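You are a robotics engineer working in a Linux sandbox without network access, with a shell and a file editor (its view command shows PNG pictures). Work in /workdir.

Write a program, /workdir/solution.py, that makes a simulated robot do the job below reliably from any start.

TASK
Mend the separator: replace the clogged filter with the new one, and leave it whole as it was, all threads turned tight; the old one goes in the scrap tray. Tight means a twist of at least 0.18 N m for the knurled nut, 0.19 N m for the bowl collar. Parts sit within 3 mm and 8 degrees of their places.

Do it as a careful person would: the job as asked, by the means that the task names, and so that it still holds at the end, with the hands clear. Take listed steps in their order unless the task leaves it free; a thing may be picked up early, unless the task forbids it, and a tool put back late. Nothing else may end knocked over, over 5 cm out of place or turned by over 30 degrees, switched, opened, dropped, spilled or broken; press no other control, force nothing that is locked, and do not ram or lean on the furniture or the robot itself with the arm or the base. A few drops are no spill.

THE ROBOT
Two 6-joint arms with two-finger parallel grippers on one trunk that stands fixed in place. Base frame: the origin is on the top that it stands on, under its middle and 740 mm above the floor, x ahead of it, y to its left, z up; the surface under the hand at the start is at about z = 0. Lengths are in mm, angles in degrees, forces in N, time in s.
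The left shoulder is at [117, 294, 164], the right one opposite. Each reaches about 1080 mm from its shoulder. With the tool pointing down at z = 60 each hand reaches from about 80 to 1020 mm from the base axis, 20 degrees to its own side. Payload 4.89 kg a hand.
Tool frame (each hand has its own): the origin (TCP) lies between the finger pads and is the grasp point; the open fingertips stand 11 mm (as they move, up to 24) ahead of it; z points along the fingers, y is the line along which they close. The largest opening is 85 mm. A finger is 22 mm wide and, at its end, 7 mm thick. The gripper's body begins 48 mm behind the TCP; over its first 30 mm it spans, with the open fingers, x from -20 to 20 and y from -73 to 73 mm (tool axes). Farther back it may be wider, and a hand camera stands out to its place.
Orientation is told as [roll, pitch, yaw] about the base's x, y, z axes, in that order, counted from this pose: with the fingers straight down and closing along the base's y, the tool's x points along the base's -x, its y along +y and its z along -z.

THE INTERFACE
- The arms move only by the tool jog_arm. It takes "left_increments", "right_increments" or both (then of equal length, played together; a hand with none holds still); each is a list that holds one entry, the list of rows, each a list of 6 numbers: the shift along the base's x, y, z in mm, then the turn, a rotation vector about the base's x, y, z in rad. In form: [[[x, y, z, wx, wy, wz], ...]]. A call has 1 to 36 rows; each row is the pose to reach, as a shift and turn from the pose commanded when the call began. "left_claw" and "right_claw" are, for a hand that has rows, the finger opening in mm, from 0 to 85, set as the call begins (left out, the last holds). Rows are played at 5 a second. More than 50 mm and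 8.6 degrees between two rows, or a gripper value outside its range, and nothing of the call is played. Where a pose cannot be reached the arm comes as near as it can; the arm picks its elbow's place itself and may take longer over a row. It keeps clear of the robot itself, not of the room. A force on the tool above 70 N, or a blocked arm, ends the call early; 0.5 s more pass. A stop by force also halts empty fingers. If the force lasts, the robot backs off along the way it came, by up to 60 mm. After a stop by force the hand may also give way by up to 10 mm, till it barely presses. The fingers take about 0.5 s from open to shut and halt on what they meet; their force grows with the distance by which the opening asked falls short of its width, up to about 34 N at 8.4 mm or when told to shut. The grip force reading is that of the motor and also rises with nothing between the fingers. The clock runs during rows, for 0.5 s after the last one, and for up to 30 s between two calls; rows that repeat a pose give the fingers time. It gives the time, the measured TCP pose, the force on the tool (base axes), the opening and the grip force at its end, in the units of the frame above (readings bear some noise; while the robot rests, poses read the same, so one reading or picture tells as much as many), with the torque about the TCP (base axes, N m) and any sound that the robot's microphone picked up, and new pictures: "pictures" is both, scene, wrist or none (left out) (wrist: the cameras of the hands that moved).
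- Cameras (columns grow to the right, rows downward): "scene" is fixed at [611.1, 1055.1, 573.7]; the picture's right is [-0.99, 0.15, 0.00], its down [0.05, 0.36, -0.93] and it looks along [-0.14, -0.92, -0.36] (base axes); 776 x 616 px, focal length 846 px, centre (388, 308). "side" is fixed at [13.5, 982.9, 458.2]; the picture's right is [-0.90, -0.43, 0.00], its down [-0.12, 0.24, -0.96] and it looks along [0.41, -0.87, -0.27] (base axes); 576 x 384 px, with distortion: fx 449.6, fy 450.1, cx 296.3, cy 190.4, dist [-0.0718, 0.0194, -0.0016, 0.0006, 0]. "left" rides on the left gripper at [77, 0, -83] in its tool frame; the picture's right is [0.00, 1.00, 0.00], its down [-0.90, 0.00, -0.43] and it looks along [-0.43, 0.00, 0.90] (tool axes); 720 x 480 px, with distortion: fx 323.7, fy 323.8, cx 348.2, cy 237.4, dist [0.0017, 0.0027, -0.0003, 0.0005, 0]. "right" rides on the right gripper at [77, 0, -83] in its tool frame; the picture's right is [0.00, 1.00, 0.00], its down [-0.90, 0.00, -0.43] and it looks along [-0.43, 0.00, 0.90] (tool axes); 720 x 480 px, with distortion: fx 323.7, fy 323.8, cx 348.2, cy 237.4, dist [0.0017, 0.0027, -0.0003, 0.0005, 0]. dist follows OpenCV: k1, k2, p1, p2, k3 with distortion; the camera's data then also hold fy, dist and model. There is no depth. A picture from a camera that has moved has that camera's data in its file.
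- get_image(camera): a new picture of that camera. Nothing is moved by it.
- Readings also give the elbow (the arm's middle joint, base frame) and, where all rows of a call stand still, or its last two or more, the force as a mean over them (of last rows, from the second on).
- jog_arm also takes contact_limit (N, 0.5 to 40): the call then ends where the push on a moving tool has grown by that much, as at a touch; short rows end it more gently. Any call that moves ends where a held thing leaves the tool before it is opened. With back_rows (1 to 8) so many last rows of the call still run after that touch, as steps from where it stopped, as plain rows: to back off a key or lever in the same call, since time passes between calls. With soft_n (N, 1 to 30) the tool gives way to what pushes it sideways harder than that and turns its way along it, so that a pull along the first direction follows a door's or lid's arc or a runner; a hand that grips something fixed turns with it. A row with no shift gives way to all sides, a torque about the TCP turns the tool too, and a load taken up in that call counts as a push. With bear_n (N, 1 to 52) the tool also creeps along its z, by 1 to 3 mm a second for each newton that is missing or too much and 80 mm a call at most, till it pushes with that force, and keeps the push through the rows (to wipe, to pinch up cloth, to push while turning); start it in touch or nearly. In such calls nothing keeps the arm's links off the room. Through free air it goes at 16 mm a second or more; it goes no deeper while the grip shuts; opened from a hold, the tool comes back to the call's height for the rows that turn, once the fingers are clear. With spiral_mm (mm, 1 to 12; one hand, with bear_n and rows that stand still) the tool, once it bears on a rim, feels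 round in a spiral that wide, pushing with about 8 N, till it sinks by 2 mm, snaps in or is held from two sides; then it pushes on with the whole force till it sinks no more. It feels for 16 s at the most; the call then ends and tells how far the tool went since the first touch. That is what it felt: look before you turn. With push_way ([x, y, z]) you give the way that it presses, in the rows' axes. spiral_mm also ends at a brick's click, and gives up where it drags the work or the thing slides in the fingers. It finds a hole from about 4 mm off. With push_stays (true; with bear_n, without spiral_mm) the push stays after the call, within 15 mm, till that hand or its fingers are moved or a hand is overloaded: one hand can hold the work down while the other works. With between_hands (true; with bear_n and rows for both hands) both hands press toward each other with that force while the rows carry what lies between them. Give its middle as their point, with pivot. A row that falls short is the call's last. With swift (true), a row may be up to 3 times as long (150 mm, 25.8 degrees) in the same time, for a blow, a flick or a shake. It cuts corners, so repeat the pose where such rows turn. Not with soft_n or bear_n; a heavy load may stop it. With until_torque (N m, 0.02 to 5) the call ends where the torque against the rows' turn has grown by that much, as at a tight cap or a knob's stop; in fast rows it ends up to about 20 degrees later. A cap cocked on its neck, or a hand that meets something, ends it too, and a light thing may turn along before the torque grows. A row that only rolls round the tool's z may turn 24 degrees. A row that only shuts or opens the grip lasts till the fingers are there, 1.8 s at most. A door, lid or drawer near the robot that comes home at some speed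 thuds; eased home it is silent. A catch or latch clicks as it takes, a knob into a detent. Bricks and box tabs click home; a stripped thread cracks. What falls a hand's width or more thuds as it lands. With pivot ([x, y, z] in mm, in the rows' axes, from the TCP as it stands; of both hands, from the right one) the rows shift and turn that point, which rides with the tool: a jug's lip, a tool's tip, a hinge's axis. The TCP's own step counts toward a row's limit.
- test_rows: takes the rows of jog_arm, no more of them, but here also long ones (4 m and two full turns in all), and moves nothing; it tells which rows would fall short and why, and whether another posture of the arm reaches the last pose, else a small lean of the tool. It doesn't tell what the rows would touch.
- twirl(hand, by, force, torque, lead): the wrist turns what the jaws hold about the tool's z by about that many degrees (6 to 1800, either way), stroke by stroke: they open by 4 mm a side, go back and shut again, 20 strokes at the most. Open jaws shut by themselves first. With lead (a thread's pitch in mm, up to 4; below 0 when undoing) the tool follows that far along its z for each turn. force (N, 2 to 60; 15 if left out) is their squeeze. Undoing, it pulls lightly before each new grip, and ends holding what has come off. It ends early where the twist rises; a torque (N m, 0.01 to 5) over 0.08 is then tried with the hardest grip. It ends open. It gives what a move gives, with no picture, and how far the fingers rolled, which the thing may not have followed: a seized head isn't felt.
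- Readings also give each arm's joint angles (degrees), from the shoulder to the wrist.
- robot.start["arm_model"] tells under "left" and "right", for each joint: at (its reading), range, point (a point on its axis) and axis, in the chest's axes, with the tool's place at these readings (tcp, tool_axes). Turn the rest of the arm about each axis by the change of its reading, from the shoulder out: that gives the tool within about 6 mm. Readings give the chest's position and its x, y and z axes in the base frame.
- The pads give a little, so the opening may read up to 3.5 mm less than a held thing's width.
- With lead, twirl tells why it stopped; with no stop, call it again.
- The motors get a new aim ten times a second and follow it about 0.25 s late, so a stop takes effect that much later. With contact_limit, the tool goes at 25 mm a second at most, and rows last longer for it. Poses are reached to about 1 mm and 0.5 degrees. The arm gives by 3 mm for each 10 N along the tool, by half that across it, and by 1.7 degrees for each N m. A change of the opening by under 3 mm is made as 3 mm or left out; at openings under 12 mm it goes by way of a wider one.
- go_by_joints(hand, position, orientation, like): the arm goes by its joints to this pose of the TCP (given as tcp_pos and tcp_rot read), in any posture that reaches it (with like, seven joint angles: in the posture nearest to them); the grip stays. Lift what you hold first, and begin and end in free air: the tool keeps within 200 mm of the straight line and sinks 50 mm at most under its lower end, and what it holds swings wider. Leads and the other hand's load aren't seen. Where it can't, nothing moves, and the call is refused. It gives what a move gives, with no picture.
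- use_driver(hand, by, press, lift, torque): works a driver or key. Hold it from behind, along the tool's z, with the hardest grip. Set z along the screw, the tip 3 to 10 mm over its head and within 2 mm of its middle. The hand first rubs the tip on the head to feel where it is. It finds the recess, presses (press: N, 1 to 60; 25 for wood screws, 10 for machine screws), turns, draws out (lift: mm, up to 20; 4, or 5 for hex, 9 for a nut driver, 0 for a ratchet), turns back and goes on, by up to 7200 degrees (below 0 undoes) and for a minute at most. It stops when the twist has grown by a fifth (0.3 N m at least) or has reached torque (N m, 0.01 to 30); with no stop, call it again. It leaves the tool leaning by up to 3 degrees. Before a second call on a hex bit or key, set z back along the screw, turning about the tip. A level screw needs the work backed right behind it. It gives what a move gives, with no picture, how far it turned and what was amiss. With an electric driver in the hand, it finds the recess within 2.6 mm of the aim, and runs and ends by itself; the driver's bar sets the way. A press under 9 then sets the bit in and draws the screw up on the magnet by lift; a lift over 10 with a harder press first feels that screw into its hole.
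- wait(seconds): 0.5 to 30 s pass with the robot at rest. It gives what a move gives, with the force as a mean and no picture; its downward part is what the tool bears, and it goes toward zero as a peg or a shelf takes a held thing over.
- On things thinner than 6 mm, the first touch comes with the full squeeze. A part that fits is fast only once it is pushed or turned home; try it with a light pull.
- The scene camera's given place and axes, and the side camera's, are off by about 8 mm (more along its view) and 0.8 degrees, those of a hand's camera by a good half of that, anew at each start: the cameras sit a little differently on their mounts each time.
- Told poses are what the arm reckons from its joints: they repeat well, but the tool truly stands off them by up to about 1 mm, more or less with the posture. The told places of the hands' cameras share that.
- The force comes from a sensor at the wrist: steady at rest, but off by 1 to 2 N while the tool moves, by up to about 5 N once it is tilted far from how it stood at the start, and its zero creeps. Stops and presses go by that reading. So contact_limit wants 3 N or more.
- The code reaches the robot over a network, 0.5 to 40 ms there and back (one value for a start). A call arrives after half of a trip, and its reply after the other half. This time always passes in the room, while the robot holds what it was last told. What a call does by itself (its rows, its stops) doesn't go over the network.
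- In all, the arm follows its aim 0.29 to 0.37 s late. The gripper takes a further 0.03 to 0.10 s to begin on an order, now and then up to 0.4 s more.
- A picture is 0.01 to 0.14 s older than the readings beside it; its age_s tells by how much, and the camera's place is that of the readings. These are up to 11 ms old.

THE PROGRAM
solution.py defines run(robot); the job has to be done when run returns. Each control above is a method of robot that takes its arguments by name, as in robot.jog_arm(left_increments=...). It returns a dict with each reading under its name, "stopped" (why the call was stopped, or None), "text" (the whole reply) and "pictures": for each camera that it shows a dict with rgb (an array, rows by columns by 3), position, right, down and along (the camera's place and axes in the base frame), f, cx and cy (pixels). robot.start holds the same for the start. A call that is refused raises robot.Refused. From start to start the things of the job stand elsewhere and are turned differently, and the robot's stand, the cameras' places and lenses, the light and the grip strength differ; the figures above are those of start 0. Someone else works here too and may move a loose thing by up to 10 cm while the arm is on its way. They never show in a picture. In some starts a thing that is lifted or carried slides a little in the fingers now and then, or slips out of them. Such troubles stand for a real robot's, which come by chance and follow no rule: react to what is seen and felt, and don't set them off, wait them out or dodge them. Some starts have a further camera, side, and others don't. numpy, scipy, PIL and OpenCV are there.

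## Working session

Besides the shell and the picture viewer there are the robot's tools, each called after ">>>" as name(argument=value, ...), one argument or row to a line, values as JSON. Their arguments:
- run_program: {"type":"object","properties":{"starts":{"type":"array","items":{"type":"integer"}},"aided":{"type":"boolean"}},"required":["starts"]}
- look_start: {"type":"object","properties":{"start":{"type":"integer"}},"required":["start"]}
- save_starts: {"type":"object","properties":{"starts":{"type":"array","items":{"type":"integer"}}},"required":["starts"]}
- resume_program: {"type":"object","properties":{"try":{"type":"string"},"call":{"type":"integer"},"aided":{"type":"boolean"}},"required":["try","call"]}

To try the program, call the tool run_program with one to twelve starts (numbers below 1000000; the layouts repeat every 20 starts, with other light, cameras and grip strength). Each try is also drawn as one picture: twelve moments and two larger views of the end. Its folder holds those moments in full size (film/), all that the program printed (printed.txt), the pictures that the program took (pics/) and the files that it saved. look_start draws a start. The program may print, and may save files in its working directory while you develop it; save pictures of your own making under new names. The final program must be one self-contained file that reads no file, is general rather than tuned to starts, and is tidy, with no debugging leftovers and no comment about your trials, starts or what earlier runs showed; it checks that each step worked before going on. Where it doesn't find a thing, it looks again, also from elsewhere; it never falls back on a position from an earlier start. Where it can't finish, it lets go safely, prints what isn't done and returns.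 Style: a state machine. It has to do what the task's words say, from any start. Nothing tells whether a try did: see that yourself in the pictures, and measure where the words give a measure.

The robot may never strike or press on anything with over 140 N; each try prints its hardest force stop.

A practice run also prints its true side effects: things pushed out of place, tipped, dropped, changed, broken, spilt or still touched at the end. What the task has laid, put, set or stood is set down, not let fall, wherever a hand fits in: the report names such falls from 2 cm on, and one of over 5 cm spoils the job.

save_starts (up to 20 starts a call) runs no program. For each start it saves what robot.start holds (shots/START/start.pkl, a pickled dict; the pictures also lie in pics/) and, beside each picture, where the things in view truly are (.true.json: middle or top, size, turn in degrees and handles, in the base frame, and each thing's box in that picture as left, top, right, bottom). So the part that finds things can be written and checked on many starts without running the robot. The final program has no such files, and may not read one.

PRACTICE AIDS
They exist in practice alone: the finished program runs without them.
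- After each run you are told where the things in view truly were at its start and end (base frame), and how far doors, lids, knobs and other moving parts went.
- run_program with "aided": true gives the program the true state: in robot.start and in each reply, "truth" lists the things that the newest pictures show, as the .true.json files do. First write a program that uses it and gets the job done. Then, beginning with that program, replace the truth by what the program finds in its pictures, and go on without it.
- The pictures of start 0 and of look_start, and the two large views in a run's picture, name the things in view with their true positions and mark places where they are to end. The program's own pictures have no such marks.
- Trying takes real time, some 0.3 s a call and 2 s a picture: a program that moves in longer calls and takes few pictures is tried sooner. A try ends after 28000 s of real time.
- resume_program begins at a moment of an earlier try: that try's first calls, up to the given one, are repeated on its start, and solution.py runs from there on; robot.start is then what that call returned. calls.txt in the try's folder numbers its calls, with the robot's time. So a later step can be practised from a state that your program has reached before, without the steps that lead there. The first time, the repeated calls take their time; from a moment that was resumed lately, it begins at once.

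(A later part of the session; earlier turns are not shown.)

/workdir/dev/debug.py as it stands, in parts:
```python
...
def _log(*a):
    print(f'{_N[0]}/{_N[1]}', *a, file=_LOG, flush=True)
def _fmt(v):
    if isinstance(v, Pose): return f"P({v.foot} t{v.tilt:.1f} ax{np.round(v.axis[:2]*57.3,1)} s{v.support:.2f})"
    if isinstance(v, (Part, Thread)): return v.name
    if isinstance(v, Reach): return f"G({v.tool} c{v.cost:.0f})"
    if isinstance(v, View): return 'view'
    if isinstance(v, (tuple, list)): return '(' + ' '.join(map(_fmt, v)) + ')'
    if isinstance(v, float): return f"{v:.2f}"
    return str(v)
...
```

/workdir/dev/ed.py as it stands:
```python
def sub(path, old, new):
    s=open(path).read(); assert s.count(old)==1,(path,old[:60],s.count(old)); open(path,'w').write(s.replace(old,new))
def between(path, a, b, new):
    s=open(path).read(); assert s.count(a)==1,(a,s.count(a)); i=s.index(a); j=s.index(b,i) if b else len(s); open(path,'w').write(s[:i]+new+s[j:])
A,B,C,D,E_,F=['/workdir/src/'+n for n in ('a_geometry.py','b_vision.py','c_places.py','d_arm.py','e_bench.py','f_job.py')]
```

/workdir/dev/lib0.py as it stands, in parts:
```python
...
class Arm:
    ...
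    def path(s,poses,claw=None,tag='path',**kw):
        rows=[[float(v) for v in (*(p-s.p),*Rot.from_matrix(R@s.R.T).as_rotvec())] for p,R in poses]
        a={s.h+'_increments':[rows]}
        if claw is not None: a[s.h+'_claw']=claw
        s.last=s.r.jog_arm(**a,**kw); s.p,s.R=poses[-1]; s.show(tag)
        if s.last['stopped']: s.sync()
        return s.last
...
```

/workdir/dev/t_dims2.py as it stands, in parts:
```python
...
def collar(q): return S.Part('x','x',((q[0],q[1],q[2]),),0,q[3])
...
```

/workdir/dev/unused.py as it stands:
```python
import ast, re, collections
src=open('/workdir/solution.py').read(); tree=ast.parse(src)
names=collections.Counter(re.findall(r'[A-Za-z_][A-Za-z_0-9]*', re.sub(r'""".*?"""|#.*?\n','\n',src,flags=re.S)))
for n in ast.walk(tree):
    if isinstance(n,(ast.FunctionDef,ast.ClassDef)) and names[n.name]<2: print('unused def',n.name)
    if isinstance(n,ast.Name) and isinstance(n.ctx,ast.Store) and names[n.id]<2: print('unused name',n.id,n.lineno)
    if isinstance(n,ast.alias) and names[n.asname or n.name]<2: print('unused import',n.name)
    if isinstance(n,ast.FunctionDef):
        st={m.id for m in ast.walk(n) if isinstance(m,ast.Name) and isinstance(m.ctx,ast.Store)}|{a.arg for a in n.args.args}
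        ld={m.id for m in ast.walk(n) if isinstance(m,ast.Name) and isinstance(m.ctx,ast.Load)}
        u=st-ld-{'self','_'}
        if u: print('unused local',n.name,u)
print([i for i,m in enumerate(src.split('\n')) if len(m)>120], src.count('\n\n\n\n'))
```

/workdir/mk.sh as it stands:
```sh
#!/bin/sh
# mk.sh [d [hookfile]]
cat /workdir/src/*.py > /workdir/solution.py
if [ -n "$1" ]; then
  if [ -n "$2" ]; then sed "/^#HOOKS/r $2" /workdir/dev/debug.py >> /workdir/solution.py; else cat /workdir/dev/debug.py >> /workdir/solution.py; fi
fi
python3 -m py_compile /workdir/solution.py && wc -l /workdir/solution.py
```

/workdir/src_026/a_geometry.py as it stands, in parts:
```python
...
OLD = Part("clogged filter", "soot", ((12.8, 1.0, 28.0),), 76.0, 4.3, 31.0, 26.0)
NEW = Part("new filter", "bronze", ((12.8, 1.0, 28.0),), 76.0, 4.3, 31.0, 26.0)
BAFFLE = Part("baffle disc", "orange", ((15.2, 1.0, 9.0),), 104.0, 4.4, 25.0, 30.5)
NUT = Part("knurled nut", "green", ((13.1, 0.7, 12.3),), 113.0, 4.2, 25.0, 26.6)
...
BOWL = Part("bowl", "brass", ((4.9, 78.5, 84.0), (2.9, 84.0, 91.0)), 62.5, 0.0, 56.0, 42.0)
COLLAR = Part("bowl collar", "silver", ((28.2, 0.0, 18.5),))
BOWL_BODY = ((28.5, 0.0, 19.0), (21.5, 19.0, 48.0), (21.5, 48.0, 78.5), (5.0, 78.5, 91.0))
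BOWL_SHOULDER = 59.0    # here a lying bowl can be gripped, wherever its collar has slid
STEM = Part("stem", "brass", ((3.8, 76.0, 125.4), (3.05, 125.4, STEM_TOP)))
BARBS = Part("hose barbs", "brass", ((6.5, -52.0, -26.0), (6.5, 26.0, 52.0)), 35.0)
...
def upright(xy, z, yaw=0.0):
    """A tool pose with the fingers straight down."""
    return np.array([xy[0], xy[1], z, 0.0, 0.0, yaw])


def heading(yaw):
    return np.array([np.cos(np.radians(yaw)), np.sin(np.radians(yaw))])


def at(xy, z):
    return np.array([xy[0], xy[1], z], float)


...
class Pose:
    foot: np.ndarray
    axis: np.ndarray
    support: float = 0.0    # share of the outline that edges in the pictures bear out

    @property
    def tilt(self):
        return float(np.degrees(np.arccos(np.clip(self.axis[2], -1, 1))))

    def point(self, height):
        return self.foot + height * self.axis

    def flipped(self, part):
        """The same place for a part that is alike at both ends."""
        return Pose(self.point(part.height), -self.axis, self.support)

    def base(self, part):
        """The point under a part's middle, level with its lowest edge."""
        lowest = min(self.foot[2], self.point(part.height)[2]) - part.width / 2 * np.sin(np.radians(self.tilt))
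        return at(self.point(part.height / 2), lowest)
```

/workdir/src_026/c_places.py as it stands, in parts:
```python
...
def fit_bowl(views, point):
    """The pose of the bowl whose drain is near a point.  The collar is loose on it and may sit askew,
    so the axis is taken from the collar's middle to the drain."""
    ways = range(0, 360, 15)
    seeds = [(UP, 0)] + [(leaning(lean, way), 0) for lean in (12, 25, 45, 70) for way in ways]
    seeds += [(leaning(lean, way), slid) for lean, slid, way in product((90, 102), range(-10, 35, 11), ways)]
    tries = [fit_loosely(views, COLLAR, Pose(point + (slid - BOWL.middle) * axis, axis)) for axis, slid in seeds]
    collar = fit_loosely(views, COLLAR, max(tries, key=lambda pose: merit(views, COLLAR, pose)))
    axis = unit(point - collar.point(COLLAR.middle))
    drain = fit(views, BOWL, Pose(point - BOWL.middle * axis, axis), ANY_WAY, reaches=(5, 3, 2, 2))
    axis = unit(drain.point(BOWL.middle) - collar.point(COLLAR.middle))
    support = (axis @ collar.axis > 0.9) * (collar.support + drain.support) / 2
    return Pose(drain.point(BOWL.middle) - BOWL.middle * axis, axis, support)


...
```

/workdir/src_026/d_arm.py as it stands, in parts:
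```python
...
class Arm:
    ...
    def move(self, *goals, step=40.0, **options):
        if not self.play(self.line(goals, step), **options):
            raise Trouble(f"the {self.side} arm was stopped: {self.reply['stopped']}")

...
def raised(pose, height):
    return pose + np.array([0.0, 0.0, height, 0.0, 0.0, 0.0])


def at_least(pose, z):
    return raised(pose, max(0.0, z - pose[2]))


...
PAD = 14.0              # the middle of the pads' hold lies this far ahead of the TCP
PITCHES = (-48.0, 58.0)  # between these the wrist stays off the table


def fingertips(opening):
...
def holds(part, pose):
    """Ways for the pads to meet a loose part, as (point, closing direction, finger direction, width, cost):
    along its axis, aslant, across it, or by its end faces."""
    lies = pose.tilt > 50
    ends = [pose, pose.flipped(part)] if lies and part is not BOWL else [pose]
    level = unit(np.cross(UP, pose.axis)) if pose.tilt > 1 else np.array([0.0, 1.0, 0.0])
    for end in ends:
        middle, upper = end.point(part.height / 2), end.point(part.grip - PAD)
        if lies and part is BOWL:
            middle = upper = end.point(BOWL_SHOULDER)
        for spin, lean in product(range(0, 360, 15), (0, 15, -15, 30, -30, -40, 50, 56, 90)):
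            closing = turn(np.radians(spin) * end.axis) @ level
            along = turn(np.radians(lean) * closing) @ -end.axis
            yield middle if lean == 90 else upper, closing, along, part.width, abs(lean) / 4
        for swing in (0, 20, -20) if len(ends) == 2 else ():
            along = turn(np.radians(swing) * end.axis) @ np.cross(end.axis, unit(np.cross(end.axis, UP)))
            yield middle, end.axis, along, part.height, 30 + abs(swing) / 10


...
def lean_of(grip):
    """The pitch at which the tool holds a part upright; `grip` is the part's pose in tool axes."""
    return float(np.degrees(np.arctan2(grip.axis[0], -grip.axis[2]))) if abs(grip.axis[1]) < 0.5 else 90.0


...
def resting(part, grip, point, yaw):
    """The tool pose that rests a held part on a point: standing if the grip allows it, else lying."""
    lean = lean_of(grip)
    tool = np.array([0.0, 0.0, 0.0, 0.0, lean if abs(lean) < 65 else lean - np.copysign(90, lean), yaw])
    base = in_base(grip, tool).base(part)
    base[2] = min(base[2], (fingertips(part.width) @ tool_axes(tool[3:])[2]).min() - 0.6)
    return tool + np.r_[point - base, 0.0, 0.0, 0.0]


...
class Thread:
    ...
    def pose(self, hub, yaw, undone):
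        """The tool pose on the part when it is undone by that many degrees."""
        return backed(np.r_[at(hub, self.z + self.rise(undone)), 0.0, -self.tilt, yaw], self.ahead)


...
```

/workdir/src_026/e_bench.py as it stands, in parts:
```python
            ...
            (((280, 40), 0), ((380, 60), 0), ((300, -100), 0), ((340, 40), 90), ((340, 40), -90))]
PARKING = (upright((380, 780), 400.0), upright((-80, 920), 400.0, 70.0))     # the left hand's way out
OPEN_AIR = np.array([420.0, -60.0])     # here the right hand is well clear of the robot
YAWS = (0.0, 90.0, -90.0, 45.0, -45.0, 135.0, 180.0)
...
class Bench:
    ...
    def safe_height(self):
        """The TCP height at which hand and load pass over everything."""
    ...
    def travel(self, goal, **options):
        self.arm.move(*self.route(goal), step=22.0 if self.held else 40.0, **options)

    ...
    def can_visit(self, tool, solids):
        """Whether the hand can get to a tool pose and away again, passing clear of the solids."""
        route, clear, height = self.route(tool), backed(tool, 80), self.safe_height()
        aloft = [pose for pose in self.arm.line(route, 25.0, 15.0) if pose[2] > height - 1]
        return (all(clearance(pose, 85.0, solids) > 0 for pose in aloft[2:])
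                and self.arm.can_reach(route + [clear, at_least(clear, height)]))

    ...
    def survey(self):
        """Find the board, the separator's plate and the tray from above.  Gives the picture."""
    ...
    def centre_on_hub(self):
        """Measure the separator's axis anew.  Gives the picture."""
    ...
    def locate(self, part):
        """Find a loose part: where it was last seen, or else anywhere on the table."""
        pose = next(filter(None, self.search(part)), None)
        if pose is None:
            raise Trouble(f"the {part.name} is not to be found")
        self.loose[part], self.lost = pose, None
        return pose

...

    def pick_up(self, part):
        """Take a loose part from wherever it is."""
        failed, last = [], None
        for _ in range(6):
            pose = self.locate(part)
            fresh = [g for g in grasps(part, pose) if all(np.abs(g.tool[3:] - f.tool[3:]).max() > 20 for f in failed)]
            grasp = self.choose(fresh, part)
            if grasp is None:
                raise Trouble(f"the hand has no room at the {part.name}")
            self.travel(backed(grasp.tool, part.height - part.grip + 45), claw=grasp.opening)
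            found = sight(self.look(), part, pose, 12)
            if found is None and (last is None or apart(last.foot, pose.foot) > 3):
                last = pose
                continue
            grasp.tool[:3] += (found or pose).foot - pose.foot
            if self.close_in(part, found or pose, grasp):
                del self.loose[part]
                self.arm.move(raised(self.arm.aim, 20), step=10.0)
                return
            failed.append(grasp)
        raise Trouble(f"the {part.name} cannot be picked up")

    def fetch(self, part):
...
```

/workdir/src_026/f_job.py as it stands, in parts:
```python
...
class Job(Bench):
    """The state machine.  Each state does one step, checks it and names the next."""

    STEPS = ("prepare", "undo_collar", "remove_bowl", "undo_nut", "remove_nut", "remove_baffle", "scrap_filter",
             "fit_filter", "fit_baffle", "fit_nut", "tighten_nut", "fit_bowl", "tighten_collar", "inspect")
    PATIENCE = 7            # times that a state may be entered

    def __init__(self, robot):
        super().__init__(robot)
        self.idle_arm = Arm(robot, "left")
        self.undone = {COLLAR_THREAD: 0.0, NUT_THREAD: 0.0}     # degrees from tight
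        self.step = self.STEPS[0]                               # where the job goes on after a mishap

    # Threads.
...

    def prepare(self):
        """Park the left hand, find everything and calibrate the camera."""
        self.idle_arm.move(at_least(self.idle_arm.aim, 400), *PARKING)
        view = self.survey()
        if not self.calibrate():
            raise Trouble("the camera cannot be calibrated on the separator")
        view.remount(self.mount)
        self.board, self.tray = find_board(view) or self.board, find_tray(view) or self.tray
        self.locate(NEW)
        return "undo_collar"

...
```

```bash
cd /workdir && python3 - <<'EOF'
import sys
sys.path.insert(0,'dev')
from ed import *
sub(E_, """PARKING = (upright((380, 780), 400.0), upright((-80, 920), 400.0, 70.0))     # the left hand's way out
""", "")
sub(F, """    STEPS = ("prepare", "undo_collar", "remove_bowl", "undo_nut", "remove_nut", "remove_baffle", "scrap_filter",
             "fit_filter", "fit_baffle", "fit_nut", "tighten_nut", "fit_bowl", "tighten_collar", "inspect")
""", """    STEPS = ("park", "prepare",
             "undo_collar", "remove_bowl", "undo_nut", "remove_nut", "remove_baffle", "scrap_filter",
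             "fit_filter", "fit_baffle", "fit_nut", "tighten_nut", "fit_bowl", "tighten_collar", "inspect")
""")
sub(F, """    def prepare(self):
        \"\"\"Park the left hand, find everything and calibrate the camera.\"\"\"
        self.idle_arm.move(at_least(self.idle_arm.aim, 400), *PARKING)
""", """    def park(self):
        \"\"\"Swing the left arm outward about its base, stopping short of the fixed cameras.\"\"\"
        arm, start = self.idle_arm, self.idle_arm.robot.start
        base, swing = np.array(start["arm_model"]["left"]["point"][0][:2]), 105.0
        for name in {"scene", "side"} & set(start["pictures"]):
            x, y, z = start["pictures"][name]["position"] - at(base, 0.0)
            if y > 0 and z < 800 and np.hypot(x, y) < 700:
                berth = 14 + np.degrees(np.arcsin(min(1.0, 130 / np.hypot(x, y))))
                swing = min(swing, max(5.0, np.degrees(np.arctan2(y, x)) - berth))
        arm.move(at_least(arm.aim, 400),
                 *(upright(base + 520 * heading(way), 400.0, 2 * way / 3) for way in np.linspace(5.0, swing, 4)))
        return "prepare"

    def prepare(self):
        \"\"\"Find everything and calibrate the camera.\"\"\"
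""")
sub(A, """BOWL_SHOULDER = 59.0    # here a lying bowl can be gripped, wherever its collar has slid
""", """BOWL_SHOULDER = (59.0, 73.0)    # between these heights a lying bowl is gripped
""")
sub(A, """    support: float = 0.0    # share of the outline that edges in the pictures bear out
""", """    support: float = 0.0    # share of the outline that edges in the pictures bear out
    collar: float = 0.0     # of the bowl: how far its collar has slid up it
""")
sub(C, """    return Pose(drain.point(BOWL.middle) - BOWL.middle * axis, axis, support)
""", """    foot = drain.point(BOWL.middle) - BOWL.middle * axis
    return Pose(foot, axis, support, (collar.foot - foot) @ axis)
""")
sub(D, """            middle = upper = end.point(BOWL_SHOULDER)
""", """            middle = upper = end.point(np.clip(pose.collar + COLLAR.height + 17, *BOWL_SHOULDER))
""")
EOF
for n in 1 2 8; do echo "== $n"; grep -E "calibrate|DROP|examine \(bowl|close_in \(bowl|T bowl collar|T separator bowl" runs/025_start$n/log.txt | cut -c1-230 | head -14; done; sed -n '90,93p' runs/025_start1/calls.txt;  sed -n '90,93p' runs/025_start2/calls.txt; sed -n '108,111p' runs/025_start8/calls.txt
```

```text
== 1
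20/6    calibrate () -> True [340.   95.3] mount [0.42109, 1.97841, -2.64606, -0.00172, 0.00291, 0.00332] gains [1.002, 0.992, 0.998]
85/13    T bowl collar ([339.0, 95.0, 68.0], 0) yaw 29.0 tcp [340.0, 94.8, 190.6]
88/13    close_in (bowl P([339.2  95.2  62.5] t0.0 ax[0. 0.] s0.00) G([339.2  95.2 118.5   0.    0.    0. ] c0)) -> True w41.9 P([ 0.3  0.  56.3] t179.8 ax[-0.2 -0. ] s0.00)
91/13    DROP bowl [ 7.  71.8]
97/14    T separator bowl ([370.0, 200.0, 34.0], 105) yaw 12.0 tcp [339.2, 94.6, 255.2]
97/14    T bowl collar ([370.0, 196.0, 37.0], 118) yaw -59.0 tcp [339.2, 94.6, 255.2]
117/21    examine (bowl [404. 194. 166.]) -> None 
123/23    examine (bowl [370. 206.  38.]) -> P([368.3 157.7  48.8] t108.3 ax[ 2.4 54.4] s0.76) 
133/24    close_in (bowl P([369.8 156.3  48.8] t108.3 ax[ 2.4 54.4] s0.65) G([365.4 216.4  41.8  30.  -18.3 -92.5] c27)) -> False w57.1 None
136/25    T separator bowl ([368.0, 200.0, 34.0], 105) yaw 13.0 tcp [371.8, 238.0, 161.0]
136/25    T bowl collar ([367.0, 195.0, 37.0], 116) yaw -58.0 tcp [371.8, 238.0, 161.0]
139/26    examine (bowl [371.8 238.1  22.2]) -> P([365.  157.4  48.8] t107.5 ax[ 3.3 54.6] s0.77) 
150/28    examine (bowl [369.8 238.1  23.4]) -> P([365.  157.7  49.4] t108.0 ax[ 3.2 54.4] s0.71) 
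160/29    close_in (bowl P([365.6 156.9  49.4] t108.0 ax[ 3.2 54.4] s0.73) G([362.1 217.1  42.7  30.  -18.  -93.4] c27)) -> False w57.8 None
== 2
20/6    calibrate () -> True [339.9  95.2] mount [3.61446, 3.47393, 2.43211, -0.00306, 0.00596, 0.00306] gains [1.016, 0.997, 0.984]
85/13    T bowl collar ([339.0, 95.0, 68.0], 0) yaw 32.0 tcp [339.5, 94.8, 191.0]
88/13    close_in (bowl P([339.5  95.3  62.5] t0.0 ax[0. 0.] s0.00) G([339.5  95.3 118.5   0.    0.    0. ] c0)) -> True w42.0 P([ 0.3  0.  56.4] t179.9 ax[ 0.1 -0. ] s0.00)
91/13    DROP bowl [ -5.1 -15.9]
97/14    T separator bowl ([318.0, -14.0, 34.0], 105) yaw 106.0 tcp [339.8, 95.6, 255.4]
97/14    T bowl collar ([319.0, -10.0, 37.0], 117) yaw -38.0 tcp [339.8, 95.6, 255.4]
114/20    examine (bowl [300. -50.  22.]) -> P([334.6  25.4  50.8] t109.2 ax[-22.2 -49.4] s0.59) 
121/21    close_in (bowl P([334.7  25.9  50.8] t109.2 ax[-22.2 -49.4] s0.71) G([310.  -29.1  44.6  -0.  -19.2  65.8] c23)) -> False w56.8 None
124/22    T separator bowl ([314.0, -10.0, 35.0], 106) yaw 106.0 tcp [301.6, -48.1, 160.8]
124/22    T bowl collar ([315.0, -8.0, 37.0], 117) yaw -36.0 tcp [301.6, -48.1, 160.8]
127/23    examine (bowl [301.8 -47.6  22.9]) -> P([330.2  28.7  52.7] t111.0 ax[-20.8 -49.3] s0.61) 
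134/24    close_in (bowl P([329.5  30.4  52.7] t111.0 ax[-20.8 -49.3] s0.68) G([312.9 -27.   42.9  30.  -21.   67.2] c27)) -> False w56.8 None
137/25    T separator bowl ([312.0, -10.0, 35.0], 106) yaw 107.0 tcp [299.7, -44.0, 160.2]
137/25    T bowl collar ([313.0, -8.0, 37.0], 119) yaw -34.0 tcp [299.7, -44.0, 160.2]
== 8
22/7    calibrate () -> True [389.9  95. ] mount [-0.49965, 3.44997, -2.26473, -0.00124, 0.00244, -0.0048] gains [1.005, 0.987, 0.995]
87/14    T bowl collar ([390.0, 95.0, 68.0], 0) yaw 42.0 tcp [390.8, 95.9, 190.6]
90/14    close_in (bowl P([390.3  94.9  62.5] t0.0 ax[0. 0.] s0.00) G([390.3  94.9 118.5   0.    0.    0. ] c0)) -> True w42.0 P([-0.2  0.  56.7] t179.8 ax[-0.2  0. ] s0.00)
93/14    DROP bowl [-0.3 25.7]
106/17    close_in (bowl P([389.6  95.6  62.5] t0.0 ax[0. 0.] s0.00) G([389.6  95.6 118.5   0.    0.    0. ] c0)) -> True w42.0 P([ 0.1  0.  56.6] t180.0 ax[0. 0.] s0.00)
109/17    DROP bowl [ -2.4 -72.1]
115/18    T separator bowl ([311.0, -21.0, 34.0], 86) yaw -119.0 tcp [389.6, 95.8, 255.1]
115/18    T bowl collar ([309.0, -20.0, 36.0], 90) yaw -110.0 tcp [389.6, 95.8, 255.1]
132/24    examine (bowl [348. -30.  38.]) -> P([266.6 -10.1  35.1] t88.7 ax[ 55.7 -13.2] s0.67) 
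139/25    close_in (bowl P([267.4 -10.5  35.1] t88.7 ax[ 55.7 -13.2] s0.81) G([335.6 -24.3  45.3 -22.1  46.5 -30.1] c13)) -> False w57.6 None
142/26    T separator bowl ([307.0, -24.0, 34.0], 85) yaw -119.0 tcp [349.3, -29.7, 160.7]
142/26    T bowl collar ([303.0, -22.0, 36.0], 90) yaw -113.0 tcp [349.3, -29.7, 160.7]
145/27    examine (bowl [349.  -29.7  37. ]) -> P([262.  -12.4  34.3] t87.1 ax[ 55.6 -13.4] s0.63) 
152/28    close_in (bowl P([262.9 -12.7  34.3] t87.1 ax[ 55.6 -13.4] s0.69) G([330.2 -28.9  46.8   0.   47.1 -13.6] c10)) -> False w58.0 None
90 182.3 s jog_arm
91 183.5 s jog_arm
92 184.9 s jog_arm
93 186.2 s jog_arm
90 186.2 s jog_arm
91 187.7 s jog_arm
92 189.2 s jog_arm
93 190.4 s jog_arm
108 223.1 s jog_arm
109 224.4 s jog_arm
110 225.8 s jog_arm
111 227.1 s jog_arm
```

```bash
cd /workdir && sed -n '93,97p' runs/025_start1/calls.txt;  sed -n '93,97p' runs/025_start2/calls.txt; sed -n '111,115p' runs/025_start8/calls.txt
cat > dev/resume.py <<'EOF'
_CASES = {190.0: ('025_start1', 'remove_bowl', BOWL, (OLD, BAFFLE, NUT), 'undo_nut'),
          195.0: ('025_start2', 'remove_bowl', BOWL, (OLD, BAFFLE, NUT), 'undo_nut'),
          231.0: ('025_start8', 'remove_bowl', BOWL, (OLD, BAFFLE, NUT), 'undo_nut')}
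_CAL = {
'025_start1': ([340., 95.3], [0.42109, 1.97841, -2.64606, -0.00172, 0.00291, 0.00332], [1.002, 0.992, 0.998]),
'025_start2': ([339.9, 95.2], [3.61446, 3.47393, 2.43211, -0.00306, 0.00596, 0.00306], [1.016, 0.997, 0.984]),
'025_start8': ([389.9, 95.], [-0.49965, 3.44997, -2.26473, -0.00124, 0.00244, -0.0048], [1.005, 0.987, 0.995]),
}
_init = Job.__init__
def _resumed(self, robot):
    _init(self, robot)
    name, step, part, stack, stop = _CASES[min(_CASES, key=lambda c: abs(c - robot.start['clock']))]
    _log(name)
    hub, self.mount, self.gains = map(np.array, _CAL[name])
    self.survey(); self.stack = {p: p.seat for p in stack}
    self.centre_on_hub()
    if OLD in stack: self.locate(NEW)
    self.step, self.lost = step, part
    if stop: setattr(self, stop, lambda: 'fit_bowl' if stop == 'undo_nut' else 'done')
    if stop == 'undo_nut': self.tighten_collar = lambda: 'done'
Job.__init__ = _resumed
Job.PATIENCE = 3
EOF
sed -i 's/s{v.support:.2f})"/s{v.support:.2f} c{v.collar:.0f})"/' dev/debug.py; ./mk.sh d dev/resume.py
```

```text
93 186.2 s jog_arm
94 187.6 s jog_arm
95 190.1 s wait
96 193.3 s jog_arm
97 194.5 s jog_arm
93 190.4 s jog_arm
94 191.9 s jog_arm
95 194.4 s wait
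96 197.7 s jog_arm
97 198.9 s jog_arm
111 227.1 s jog_arm
112 228.5 s jog_arm
113 231.0 s wait
114 234.2 s jog_arm
115 235.5 s jog_arm
1730 /workdir/solution.py
```

>>> resume_program(
  try="025_start1",
  call=95,
  aided=true,
)

```text
start 1: the program ran to its end; ended at 967 s after 359 calls; force stops 0; side effects: none; picture: runs/027_start1/film.png
truly, at the start (base frame, mm): vane ring middle [340.0, 95.0, 72.0], turned -90.0 degrees; new filter middle [240.0, -83.0, 22.0], turned 150.0 degrees; baffle disc middle [340.0, 95.0, 108.0], turned -86.0 degrees; separator bowl middle [340.0, 95.0, 108.0], turned -90.0 degrees; knurled nut middle [340.0, 95.0, 119.0], turned -90.0 degrees; bowl collar middle [340.0, 95.0, 62.0], turned -90.0 degrees; clogged filter middle [340.0, 95.0, 90.0], turned -90.0 degrees; trap scrap top [400.0, -125.0, 12.0], turned -90.0 degrees; separator leaflet middle [603.0, 78.0, 133.0], turned -91.0 degrees; scrap tray middle [400.0, -125.0, 19.0], turned -90.0 degrees; separator head middle [340.0, 95.0, 68.0], turned -90.0 degrees; work board middle [340.0, 95.0, 4.0], turned -90.0 degrees
truly, at the end (base frame, mm): vane ring middle [337.0, 93.0, 72.0], turned -90.0 degrees; new filter middle [240.0, -83.0, 22.0], turned 150.0 degrees; baffle disc middle [337.0, 93.0, 108.0], turned -86.0 degrees; separator bowl middle [349.0, 247.0, 34.0], turned 90.0 degrees; knurled nut middle [337.0, 93.0, 119.0], turned -90.0 degrees; bowl collar middle [337.0, 245.0, 36.0], turned 81.0 degrees; clogged filter middle [337.0, 93.0, 90.0], turned -90.0 degrees; trap scrap top [400.0, -125.0, 12.0], turned -90.0 degrees; separator head middle [337.0, 93.0, 68.0], turned -90.0 degrees; work board middle [340.0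, 95.0, 4.0], turned -90.0 degrees; separator leaflet middle [603.0, 78.0, 133.0], turned -91.0 degrees
In fit_bowl: the bowl cannot be picked up
In fit_bowl: the hand has no room at the bowl
In fit_bowl: the bowl cannot be picked up
Not done: fit bowl, tighten collar, inspect
```

>>> resume_program(
  try="025_start8",
  call=113,
  aided=true,
)

```text
start 8: the program ran to its end; ended at 379 s after 76 calls; force stops 0; side effects: none; picture: runs/028_start8/film.png
truly, at the start (base frame, mm): vane ring middle [390.0, 95.0, 72.0], turned -90.0 degrees; new filter middle [252.0, -84.0, 22.0], turned 27.0 degrees; baffle disc middle [390.0, 95.0, 108.0], turned -86.0 degrees; separator bowl middle [390.0, 95.0, 108.0], turned -90.0 degrees; knurled nut middle [390.0, 95.0, 119.0], turned -90.0 degrees; bowl collar middle [390.0, 95.0, 62.0], turned -90.0 degrees; clogged filter middle [390.0, 95.0, 90.0], turned -90.0 degrees; trap scrap top [393.0, -76.0, 12.0], turned -164.0 degrees; separator leaflet middle [648.0, 107.0, 133.0], turned -90.0 degrees; scrap tray middle [393.0, -76.0, 19.0], turned -164.0 degrees; separator head middle [390.0, 95.0, 68.0], turned -90.0 degrees; work board middle [390.0, 95.0, 4.0], turned -90.0 degrees
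truly, at the end (base frame, mm): vane ring middle [388.0, 93.0, 72.0], turned -90.0 degrees; new filter middle [253.0, -84.0, 22.0], turned 27.0 degrees; baffle disc middle [388.0, 93.0, 108.0], turned -86.0 degrees; separator bowl middle [388.0, 94.0, 108.0], turned -151.0 degrees; knurled nut middle [388.0, 93.0, 119.0], turned -90.0 degrees; bowl collar middle [388.0, 93.0, 68.0], turned -20.0 degrees; clogged filter middle [388.0, 93.0, 90.0], turned -90.0 degrees; trap scrap top [393.0, -76.0, 12.0], turned -164.0 degrees; separator head middle [388.0, 93.0, 68.0], turned -90.0 degrees; work board middle [390.0, 95.0, 4.0], turned -90.0 degrees; scrap tray middle [393.0, -76.0, 19.0], turned -164.0 degrees; separator leaflet middle [648.0, 107.0, 133.0], turned -90.0 degrees
```

```bash
cd /workdir && grep -vE "T (bowl collar|vane|baffle|knurled|clogged|separator head|scrap|new)" runs/027_start1/log.txt | cut -c1-220 | head -44; echo; grep -vE "T (bowl collar|vane|baffle|knurled|clogged|separator head|scrap|new)" runs/028_start8/log.txt | cut -c1-220 | head -20
```

```text
0/0 025_start1
4/2    centre_on_hub () -> view [337.2  92.9]
19/7    examine (new filter [238. -84.  14.]) -> P([239.7 -82.7   8. ] t0.0 ax[0. 0.] s0.99 c0) 
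19/7 == remove_bowl 217.7
37/13    examine (bowl [456. 238.  70.]) -> P([364.8 153.4  38.8] t93.1 ax[ 6.4 56.9] s0.65 c35) 
48/14    close_in (bowl P([363.  159.4  38.8] t93.1 ax[ 6.4 56.9] s0.51 c0) G([370.9 229.8  49.    0.   -3.1 -96.4] c23)) -> True w41.2 P([-70.6   0.   14.1] t89.9 ax[57.3 -0. ] s0.00 c0)
53/15    T separator bowl ([367.0, 94.0, 224.0], 99) yaw 101.0 tcp [337.6, 93.4, 241.7]
55/16    T separator bowl ([340.0, 256.0, 52.0], 99) yaw 101.0 tcp [310.8, 255.6, 69.5]
55/16    check_grip (view) -> None [-70.6   0.   14.1]
56/16    ! 304.3 touch [310.7, 256.0, 55.6] [0.7, 1.0, 1.0] 40.9
59/17    T separator bowl ([344.0, 257.0, 33.0], 87) yaw 89.0 tcp [310.7, 255.8, 135.8]
59/17    lower ([336. 256.   8.] 0.00) -> True 
59/17 == fit_bowl 308.9
65/19    examine (bowl [296.5 256.   29. ]) -> P([389.4 257.5  38.2] t92.0 ax[-57.3  -1.2] s0.58 c30) 
72/20    close_in (bowl P([390.1 257.   38.2] t92.0 ax[-57.3  -1.2] s0.82 c0) G([313.9 255.4  44.6   0.   52.  181.2] c11)) -> False w55.4 None
79/22    examine (bowl [304.7 255.8  35.3]) -> P([390.6 255.5  37.3] t91.7 ax[-57.3  -0.6] s0.54 c30) 
86/23    close_in (bowl P([391.3 255.6  37.3] t91.7 ax[-57.3  -0.6] s0.77 c0) G([316.1 254.7  45.7   0.  -41.7   0.6] c13)) -> False w55.4 None
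92/25    examine (bowl [305.9 254.6  34.7]) -> P([390.1 257.3  37.5] t91.9 ax[-57.2  -1.8] s0.51 c30) 
99/26    close_in (bowl P([390.3 257.   37.5] t91.9 ax[-57.2  -1.8] s0.82 c0) G([314.1 252.4  43.6 -23.5  49.6 164. ] c14)) -> False w58.1 None
105/28    examine (bowl [305.5 254.7  34.7]) -> P([390.5 256.9  37.8] t92.0 ax[-57.2  -1.7] s0.51 c29) 
112/29    close_in (bowl P([390.7 256.2  37.8] t92.0 ax[-57.2  -1.7] s0.86 c0) G([314.7 256.2  43.8  23.6  49.7 199.6] c14)) -> False w58.1 None
119/31    examine (bowl [305.8 254.3  34.8]) -> P([390.9 256.2  36.3] t91.2 ax[-57.3  -1.9] s0.56 c30) 
126/32    close_in (bowl P([390.9 256.5  36.3] t91.2 ax[-57.3  -1.9] s0.68 c0) G([325.6 254.4  48.9   0.   -1.2   1.9] c23)) -> False w58.4 None
135/35    examine (bowl [306.2 253.4  34.5]) -> None 
154/41    examine (bowl [308. 254.  38.]) -> P([390.7 258.   38.7] t92.5 ax[-57.2  -3. ] s0.53 c46) 
161/42    close_in (bowl P([390.6 258.3  38.7] t92.5 ax[-57.2  -3. ] s0.76 c0) G([317.6 247.5  47.7  30.   -2.5   3. ] c26)) -> False w58.4 None
161/42    TROUBLE the bowl cannot be picked up
161/42 == back_off 547.9
163/42 == fit_bowl 550.9
169/44    examine (bowl [306.1 253.7  34.9]) -> P([391.  257.2  37.1] t91.9 ax[-57.3  -1.4] s0.52 c30) 
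176/45    close_in (bowl P([391.4 256.7  37.1] t91.9 ax[-57.3  -1.4] s0.82 c0) G([315.4 254.9  43.5   0.   51.9 181.4] c11)) -> False w57.8 None
183/47    examine (bowl [306.4 255.1  34.2]) -> P([391.5 256.8  37.7] t92.0 ax[-57.2  -1.9] s0.55 c30) 
190/48    close_in (bowl P([392.9 256.8  37.7] t92.0 ax[-57.2  -1.9] s0.78 c0) G([318.1 254.4  45.8  -0.  -42.    1.9] c13)) -> False w58.4 None
199/51    examine (bowl [306.8 254.1  34.7]) -> P([223.  256.1  54.5] t100.3 ax[56.4 -0.8] s0.53 c-1) 
210/51    TROUBLE the hand has no room at the bowl
210/51 == back_off 629.9
212/51 == fit_bowl 641.5
218/53    examine (bowl [306.3 254.9  39.3]) -> P([390.7 257.4  37.8] t91.8 ax[-57.2  -2. ] s0.53 c29) 
225/54    close_in (bowl P([391.  257.   37.8] t91.8 ax[-57.2  -2. ] s0.86 c0) G([315.4 254.4  44.5   0.   51.8 182. ] c11)) -> False w57.8 None
237/57    examine (bowl [306.  254.4  35.2]) -> P([391.1 255.9  34.9] t90.4 ax[-57.3  -0.6] s0.55 c28) 
244/58    close_in (bowl P([391.9 255.   34.9] t90.4 ax[-57.3  -0.6] s0.92 c0) G([316.3 252.4  41.1 -28.5  57.2 156.2] c12)) -> False w58.4 None
247/59    T separator bowl ([346.0, 255.0, 33.0], 87) yaw 91.0 tcp [306.2, 255.3, 160.4]
253/61    examine (bowl [306.3 255.   34.2]) -> P([391.6 252.8  36.2] t91.2 ax[-57.3  -0.4] s0.58 c33) 
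261/62    close_in (bowl P([393.7 253.2  36.2] t91.2 ax[-57.3  -0.4] s0.80 c0) G([316.  252.7  45.3   0.  -41.2   0.4] c13)) -> False w58.7 None

0/0 025_start8
4/2    centre_on_hub () -> view [387.6  93.3]
19/7    examine (new filter [252. -84.  30.]) -> P([252.5 -84.    8. ] t0.0 ax[0. 0.] s0.98 c0) 
19/7 == remove_bowl 258.8
34/12    examine (bowl [348. -30.  38.]) -> P([266.8 -10.   34.9] t87.2 ax[ 55.6 -13.6] s0.85 c33) 
39/13    close_in (bowl P([268.2  -9.9  34.9] t87.2 ax[ 55.6 -13.6] s0.86 c0) G([345.7 -26.4  47.4 -21.5  45.1 -30. ] c13)) -> True w42.0 P([44.7 -0.  66.4] t139.8 ax[-37.   0.] s0.00 c0)
44/14    T separator bowl ([374.0, 93.0, 215.0], 39) yaw -143.0 tcp [388.1, 93.4, 249.7]
46/15    T separator bowl ([388.0, 256.0, 78.0], 3) yaw -150.0 tcp [375.3, 256.3, 113.9]
46/15    check_grip (view) -> None [44.7 -0.  66.4]
48/15    ! 316.7 touch [375.4, 255.3, 90.4] [-0.7, 0.5, 2.8] 42.0
51/16    T separator bowl ([389.0, 254.0, 54.0], 0) yaw -151.0 tcp [323.5, 255.9, 151.2]
51/16    lower ([384. 256.   8.] 0.00) -> True 
51/16 == fit_bowl 321.4
57/18    examine (bowl [384.1 255.3  92.8]) -> P([389.2 253.7   8. ] t0.0 ax[0. 0.] s0.80 c0) 
62/19    close_in (bowl P([389.  253.7   8. ] t0.0 ax[0. 0.] s0.89 c0) G([389.  253.7  64.    0.   -0.    0. ] c0)) -> True w42.0 P([ 0.3 -0.  56.9] t179.9 ax[0.1 0. ] s0.00 c0)
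65/20    T separator bowl ([427.0, 93.0, 198.0], 0) yaw -151.0 tcp [427.4, 93.2, 208.9]
65/20    centre_on_hub () -> view [387.4  93.4]
65/20    check_grip (view) -> None [ 0.3 -0.  56.9]
70/20    ! 366.7 touch [387.7, 94.0, 118.9] [-0.5, 0.1, 1.4] 42.0
70/20    sink (57.50 65.00) -> True 62.0
```

```bash
cd /workdir && python3 - <<'EOF'
import sys
sys.path.insert(0,'dev')
from ed import *
sub(A, "BOWL_SHOULDER = (59.0, 73.0)", "BOWL_SHOULDER = (59.0, 82.0)")
sub(C, "range(-10, 35, 11)", "range(-10, 46, 11)")
sub(E_, """                self.arm.move(raised(self.arm.aim, 20), step=10.0)
                return
""", """                self.arm.move(raised(self.arm.aim, 20), step=10.0)
                if part is BOWL and abs(lean_of(self.grip)) >= CROSSWISE:
                    self.settle_collar()
                return
""")
sub(E_, """    def pick_up(self, part):
""", """    def settle_collar(self):
        \"\"\"Tip a bowl that is held crosswise, so that its collar slides back to the rim.\"\"\"
        lean, solids = lean_of(self.grip), self.solids()
        for yaw in YAWS:
            tipped = np.r_[self.hub, self.safe_height(), 0.0, np.copysign(60.0, lean), yaw]
            if self.can_visit(tipped, solids):
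                self.travel(tipped)
                self.arm.move(upright(self.hub, tipped[2], yaw))
                return

    def pick_up(self, part):
""")
sub(D, """PITCHES = (-48.0, 58.0)  # between these the wrist stays off the table
""", """PITCHES = (-48.0, 58.0)  # between these the wrist stays off the table
CROSSWISE = 65.0        # a part held at this lean or more cannot be stood up
""")
sub(D, "lean if abs(lean) < 65 else", "lean if abs(lean) < CROSSWISE else")
EOF
./mk.sh d dev/resume.py
```

```text
1743 /workdir/solution.py
```

>>> resume_program(
  try="025_start1",
  call=95,
  aided=true,
)

```text
start 1: the program ran to its end; ended at 455 s after 116 calls; force stops 0; side effects: none; picture: runs/029_start1/film.png
truly, at the start (base frame, mm): vane ring middle [340.0, 95.0, 72.0], turned -90.0 degrees; new filter middle [240.0, -83.0, 22.0], turned 150.0 degrees; baffle disc middle [340.0, 95.0, 108.0], turned -86.0 degrees; separator bowl middle [340.0, 95.0, 108.0], turned -90.0 degrees; knurled nut middle [340.0, 95.0, 119.0], turned -90.0 degrees; bowl collar middle [340.0, 95.0, 62.0], turned -90.0 degrees; clogged filter middle [340.0, 95.0, 90.0], turned -90.0 degrees; trap scrap top [400.0, -125.0, 12.0], turned -90.0 degrees; separator leaflet middle [603.0, 78.0, 133.0], turned -91.0 degrees; scrap tray middle [400.0, -125.0, 19.0], turned -90.0 degrees; separator head middle [340.0, 95.0, 68.0], turned -90.0 degrees; work board middle [340.0, 95.0, 4.0], turned -90.0 degrees
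truly, at the end (base frame, mm): vane ring middle [337.0, 92.0, 72.0], turned -90.0 degrees; new filter middle [240.0, -83.0, 22.0], turned 150.0 degrees; baffle disc middle [337.0, 92.0, 108.0], turned -86.0 degrees; separator bowl middle [337.0, 93.0, 108.0], turned -104.0 degrees; knurled nut middle [337.0, 92.0, 119.0], turned -90.0 degrees; bowl collar middle [337.0, 92.0, 68.0], turned 15.0 degrees; clogged filter middle [337.0, 92.0, 90.0], turned -90.0 degrees; trap scrap top [400.0, -125.0, 12.0], turned -90.0 degrees; separator head middle [337.0, 92.0, 68.0], turned -90.0 degrees; work board middle [340.0, 95.0, 4.0], turned -90.0 degrees; separator leaflet middle [603.0, 78.0, 133.0], turned -91.0 degrees; scrap tray middle [400.0, -125.0, 19.0], turned -90.0 degrees
```

>>> resume_program(
  try="025_start2",
  call=95,
  aided=true,
)

```text
start 2: the program ran to its end; ended at 456 s after 138 calls; force stops 0; side effects: none; picture: runs/030_start2/film.png
truly, at the start (base frame, mm): vane ring middle [340.0, 95.0, 72.0], turned -90.0 degrees; new filter middle [281.0, -63.0, 22.0], turned 60.0 degrees; baffle disc middle [340.0, 95.0, 108.0], turned -86.0 degrees; separator bowl middle [340.0, 95.0, 108.0], turned -90.0 degrees; knurled nut middle [340.0, 95.0, 119.0], turned -90.0 degrees; bowl collar middle [340.0, 95.0, 62.0], turned -90.0 degrees; clogged filter middle [340.0, 95.0, 90.0], turned -90.0 degrees; trap scrap top [400.0, -125.0, 12.0], turned -90.0 degrees; separator leaflet middle [600.0, 95.0, 133.0], turned -90.0 degrees; scrap tray middle [400.0, -125.0, 19.0], turned -90.0 degrees; separator head middle [340.0, 95.0, 68.0], turned -90.0 degrees
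truly, at the end (base frame, mm): vane ring middle [339.0, 95.0, 72.0], turned -90.0 degrees; new filter middle [281.0, -63.0, 22.0], turned 60.0 degrees; baffle disc middle [339.0, 95.0, 108.0], turned -86.0 degrees; separator bowl middle [339.0, 95.0, 108.0], turned -74.0 degrees; knurled nut middle [339.0, 95.0, 119.0], turned -90.0 degrees; bowl collar middle [339.0, 95.0, 68.0], turned 46.0 degrees; clogged filter middle [339.0, 95.0, 90.0], turned -90.0 degrees; trap scrap top [400.0, -125.0, 12.0], turned -90.0 degrees; separator head middle [339.0, 95.0, 68.0], turned -90.0 degrees; work board middle [340.0, 95.0, 4.0], turned -90.0 degrees; separator leaflet middle [600.0, 95.0, 133.0], turned -90.0 degrees; scrap tray middle [400.0, -125.0, 19.0], turned -90.0 degrees
In remove_bowl: the part has slipped from the fingers
In remove_bowl: the part has slipped from the fingers
```

```bash
cd /workdir && grep -vE "T (vane|baffle|knurled|clogged|separator head|scrap|new)" runs/029_start1/log.txt | cut -c1-200 | sed -n 4,22p; echo; grep -vE "T (vane|baffle|knurled|clogged|separator head|scrap|new)" runs/030_start2/log.txt | cut -c1-200 | sed -n 4,36p
```

```text
19/7 == remove_bowl 217.4
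37/13    examine (bowl [426. 180. 126.]) -> None 
43/15    examine (bowl [372. 204.  38.]) -> P([367.9 158.3  50.5] t109.6 ax[ 2.7 53.9] s0.77 c31) 
51/16    close_in (bowl P([369.4 156.9  50.5] t109.6 ax[ 2.7 53.9] s0.80 c0) G([365.7 224.1  44.5  30.  -19.6 -92.9] c35)) -> True w41.2 P([-65.2   0.   17.7] t89.9 ax[57.3 -0. ] s0.00 c0)
59/17    T separator bowl ([357.0, 92.0, 218.0], 88) yaw 88.0 tcp [336.9, 92.8, 237.6]
59/17    T bowl collar ([401.0, 91.0, 214.0], 81) yaw -119.0 tcp [336.9, 92.8, 237.6]
61/18    T separator bowl ([337.0, 255.0, 53.0], 87) yaw 88.0 tcp [316.9, 255.7, 72.6]
61/18    T bowl collar ([380.0, 254.0, 49.0], 81) yaw -120.0 tcp [316.9, 255.7, 72.6]
61/18    check_grip (view) -> None [-65.2   0.   17.7]
63/18    ! 340.7 touch [315.6, 255.5, 53.0] [0.6, 1.8, 0.3] 40.9
66/19    T separator bowl ([336.0, 255.0, 31.0], 96) yaw 90.0 tcp [315.9, 256.1, 133.1]
66/19    T bowl collar ([375.0, 254.0, 36.0], 90) yaw -91.0 tcp [315.9, 256.1, 133.1]
66/19    lower ([336. 256.   8.] 0.00) -> True 
66/19 == fit_bowl 345.4
72/21    examine (bowl [296.1 255.5  29. ]) -> P([380.7 253.7  36.1] t95.8 ax[-57.    2.1] s0.66 c-4) 
77/22    close_in (bowl P([380.5 253.6  36.1] t95.8 ax[-57.    2.1] s0.77 c0) G([310.3 256.2  38.    0.   55.8 177.9] c11)) -> True w40.3 P([37.8  0.  59.4] t140.1 ax[-36.7  -0. ] s0.00 c0)
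83/23    T separator bowl ([328.0, 94.0, 215.0], 41) yaw -102.0 tcp [337.3, 93.9, 240.5]
83/23    T bowl collar ([299.0, 94.0, 179.0], 41) yaw 20.0 tcp [337.3, 93.9, 240.5]
85/24    T separator bowl ([336.0, 256.0, 78.0], 1) yaw -105.0 tcp [327.3, 255.6, 103.9]

19/7 == remove_bowl 222.0
34/12    examine (bowl [300. -50.  22.]) -> P([334.2  24.7  51.1] t110.3 ax[-22.  -49.1] s0.66 c33) 
39/13    close_in (bowl P([335.   26.4  51.1] t110.3 ax[-22.  -49.1] s0.66 c0) G([306.8 -36.6  40.5   0.  -20.3  65.9] c23)) -> True w41.2 P([-68.6   0.   14.2] t89.9 ax[57.3  0. ] s0.00 c0)
42/13    ! 263.1 stopped in row 9 the held thing left the tool; the commanded pose is now the measured one heard: thud, thud [306.6, -37.4, 223.6] [0.4, -0.8, 0.8] 29.6
42/13 == find_dropped 263.1
47/14    T separator bowl ([334.0, -12.0, 59.0], 21) yaw -163.0 tcp [339.0, 94.8, 255.2]
47/14    T bowl collar ([333.0, 0.0, 26.0], 18) yaw -39.0 tcp [339.0, 94.8, 255.2]
49/15    on_stem (bowl) -> None 
49/15 == remove_bowl 276.8
64/20    examine (bowl [334. -26.  94.]) -> P([333.9   2.8  16.6] t20.5 ax[  0.3 -20.1] s0.72 c3) 
69/21    close_in (bowl P([334.1   3.2  16.6] t20.5 ax[  0.3 -20.1] s0.87 c0) G([334.4 -16.4  69.    0.   20.5 -89.1] c0)) -> True w40.8 P([-0.7  0.  56.3] t179.9 ax[ 0.1 -0. ] s0.00 c0)
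73/21    ! 319.2 stopped in row 6 the held thing left the tool; the commanded pose is now the measured one [334.5, -16.3, 184.8] [0.1, -0.2, 1.0] 0.0
73/21 == find_dropped 319.2
78/22    T separator bowl ([334.0, -9.0, 56.0], 6) yaw -163.0 tcp [339.0, 95.4, 255.4]
78/22    T bowl collar ([334.0, -5.0, 25.0], 15) yaw -42.0 tcp [339.0, 95.4, 255.4]
80/23    on_stem (bowl) -> None 
80/23 == remove_bowl 336.8
95/28    examine (bowl [332. -12.  94.]) -> P([334.1  -4.9   9.3] t5.3 ax[ 0.  -5.3] s0.71 c11) 
100/29    close_in (bowl P([334.1  -5.7   9.3] t5.3 ax[ 0.  -5.3] s0.82 c0) G([334.1 -10.9  65.1   0.    5.3 -89.9] c0)) -> True w40.8 P([ 0.4  0.  55.7] t179.9 ax[-0.1 -0. ] s0.00 c0)
105/30    T separator bowl ([336.0, 95.0, 194.0], 1) yaw -74.0 tcp [338.5, 95.0, 204.0]
105/30    T bowl collar ([335.0, 95.0, 148.0], 1) yaw 46.0 tcp [338.5, 95.0, 204.0]
107/31    T separator bowl ([335.0, 256.0, 80.0], 0) yaw -74.0 tcp [336.6, 256.1, 90.0]
107/31    T bowl collar ([334.0, 256.0, 34.0], 0) yaw 46.0 tcp [336.6, 256.1, 90.0]
107/31    check_grip (view) -> None [ 0.4  0.  55.7]
109/31    ! 393.0 touch [336.4, 256.4, 63.3] [-0.1, 0.3, 1.0] 40.8
112/32    T separator bowl ([334.0, 256.0, 54.0], 0) yaw -74.0 tcp [336.3, 256.1, 143.2]
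112/32    T bowl collar ([333.0, 256.0, 18.0], 0) yaw 46.0 tcp [336.3, 256.1, 143.2]
112/32    lower ([336. 256.   8.] 0.00) -> True 
112/32 == fit_bowl 397.8
118/34    examine (bowl [336.2 256.4  92.8]) -> P([333.8 256.9   7.7] t0.4 ax[ 0.1 -0.4] s0.76 c4) 
123/35    close_in (bowl P([334.2 256.8   7.7] t0.4 ax[ 0.1 -0.4] s0.83 c0) G([334.2 256.4  63.7   0.    0.1   0. ] c0)) -> True w40.8 P([ 0.1  0.  56.9] t179.8 ax[-0.2 -0. ] s0.00 c0)
126/36    T separator bowl ([379.0, 95.0, 198.0], 0) yaw -74.0 tcp [379.1, 94.8, 209.2]
126/36    T bowl collar ([378.0, 95.0, 152.0], 0) yaw 46.0 tcp [379.1, 94.8, 209.2]
```

```bash
cd /workdir && ./mk.sh && python3 dev/unused.py
```

```text
1646 /workdir/solution.py
[] 0
```

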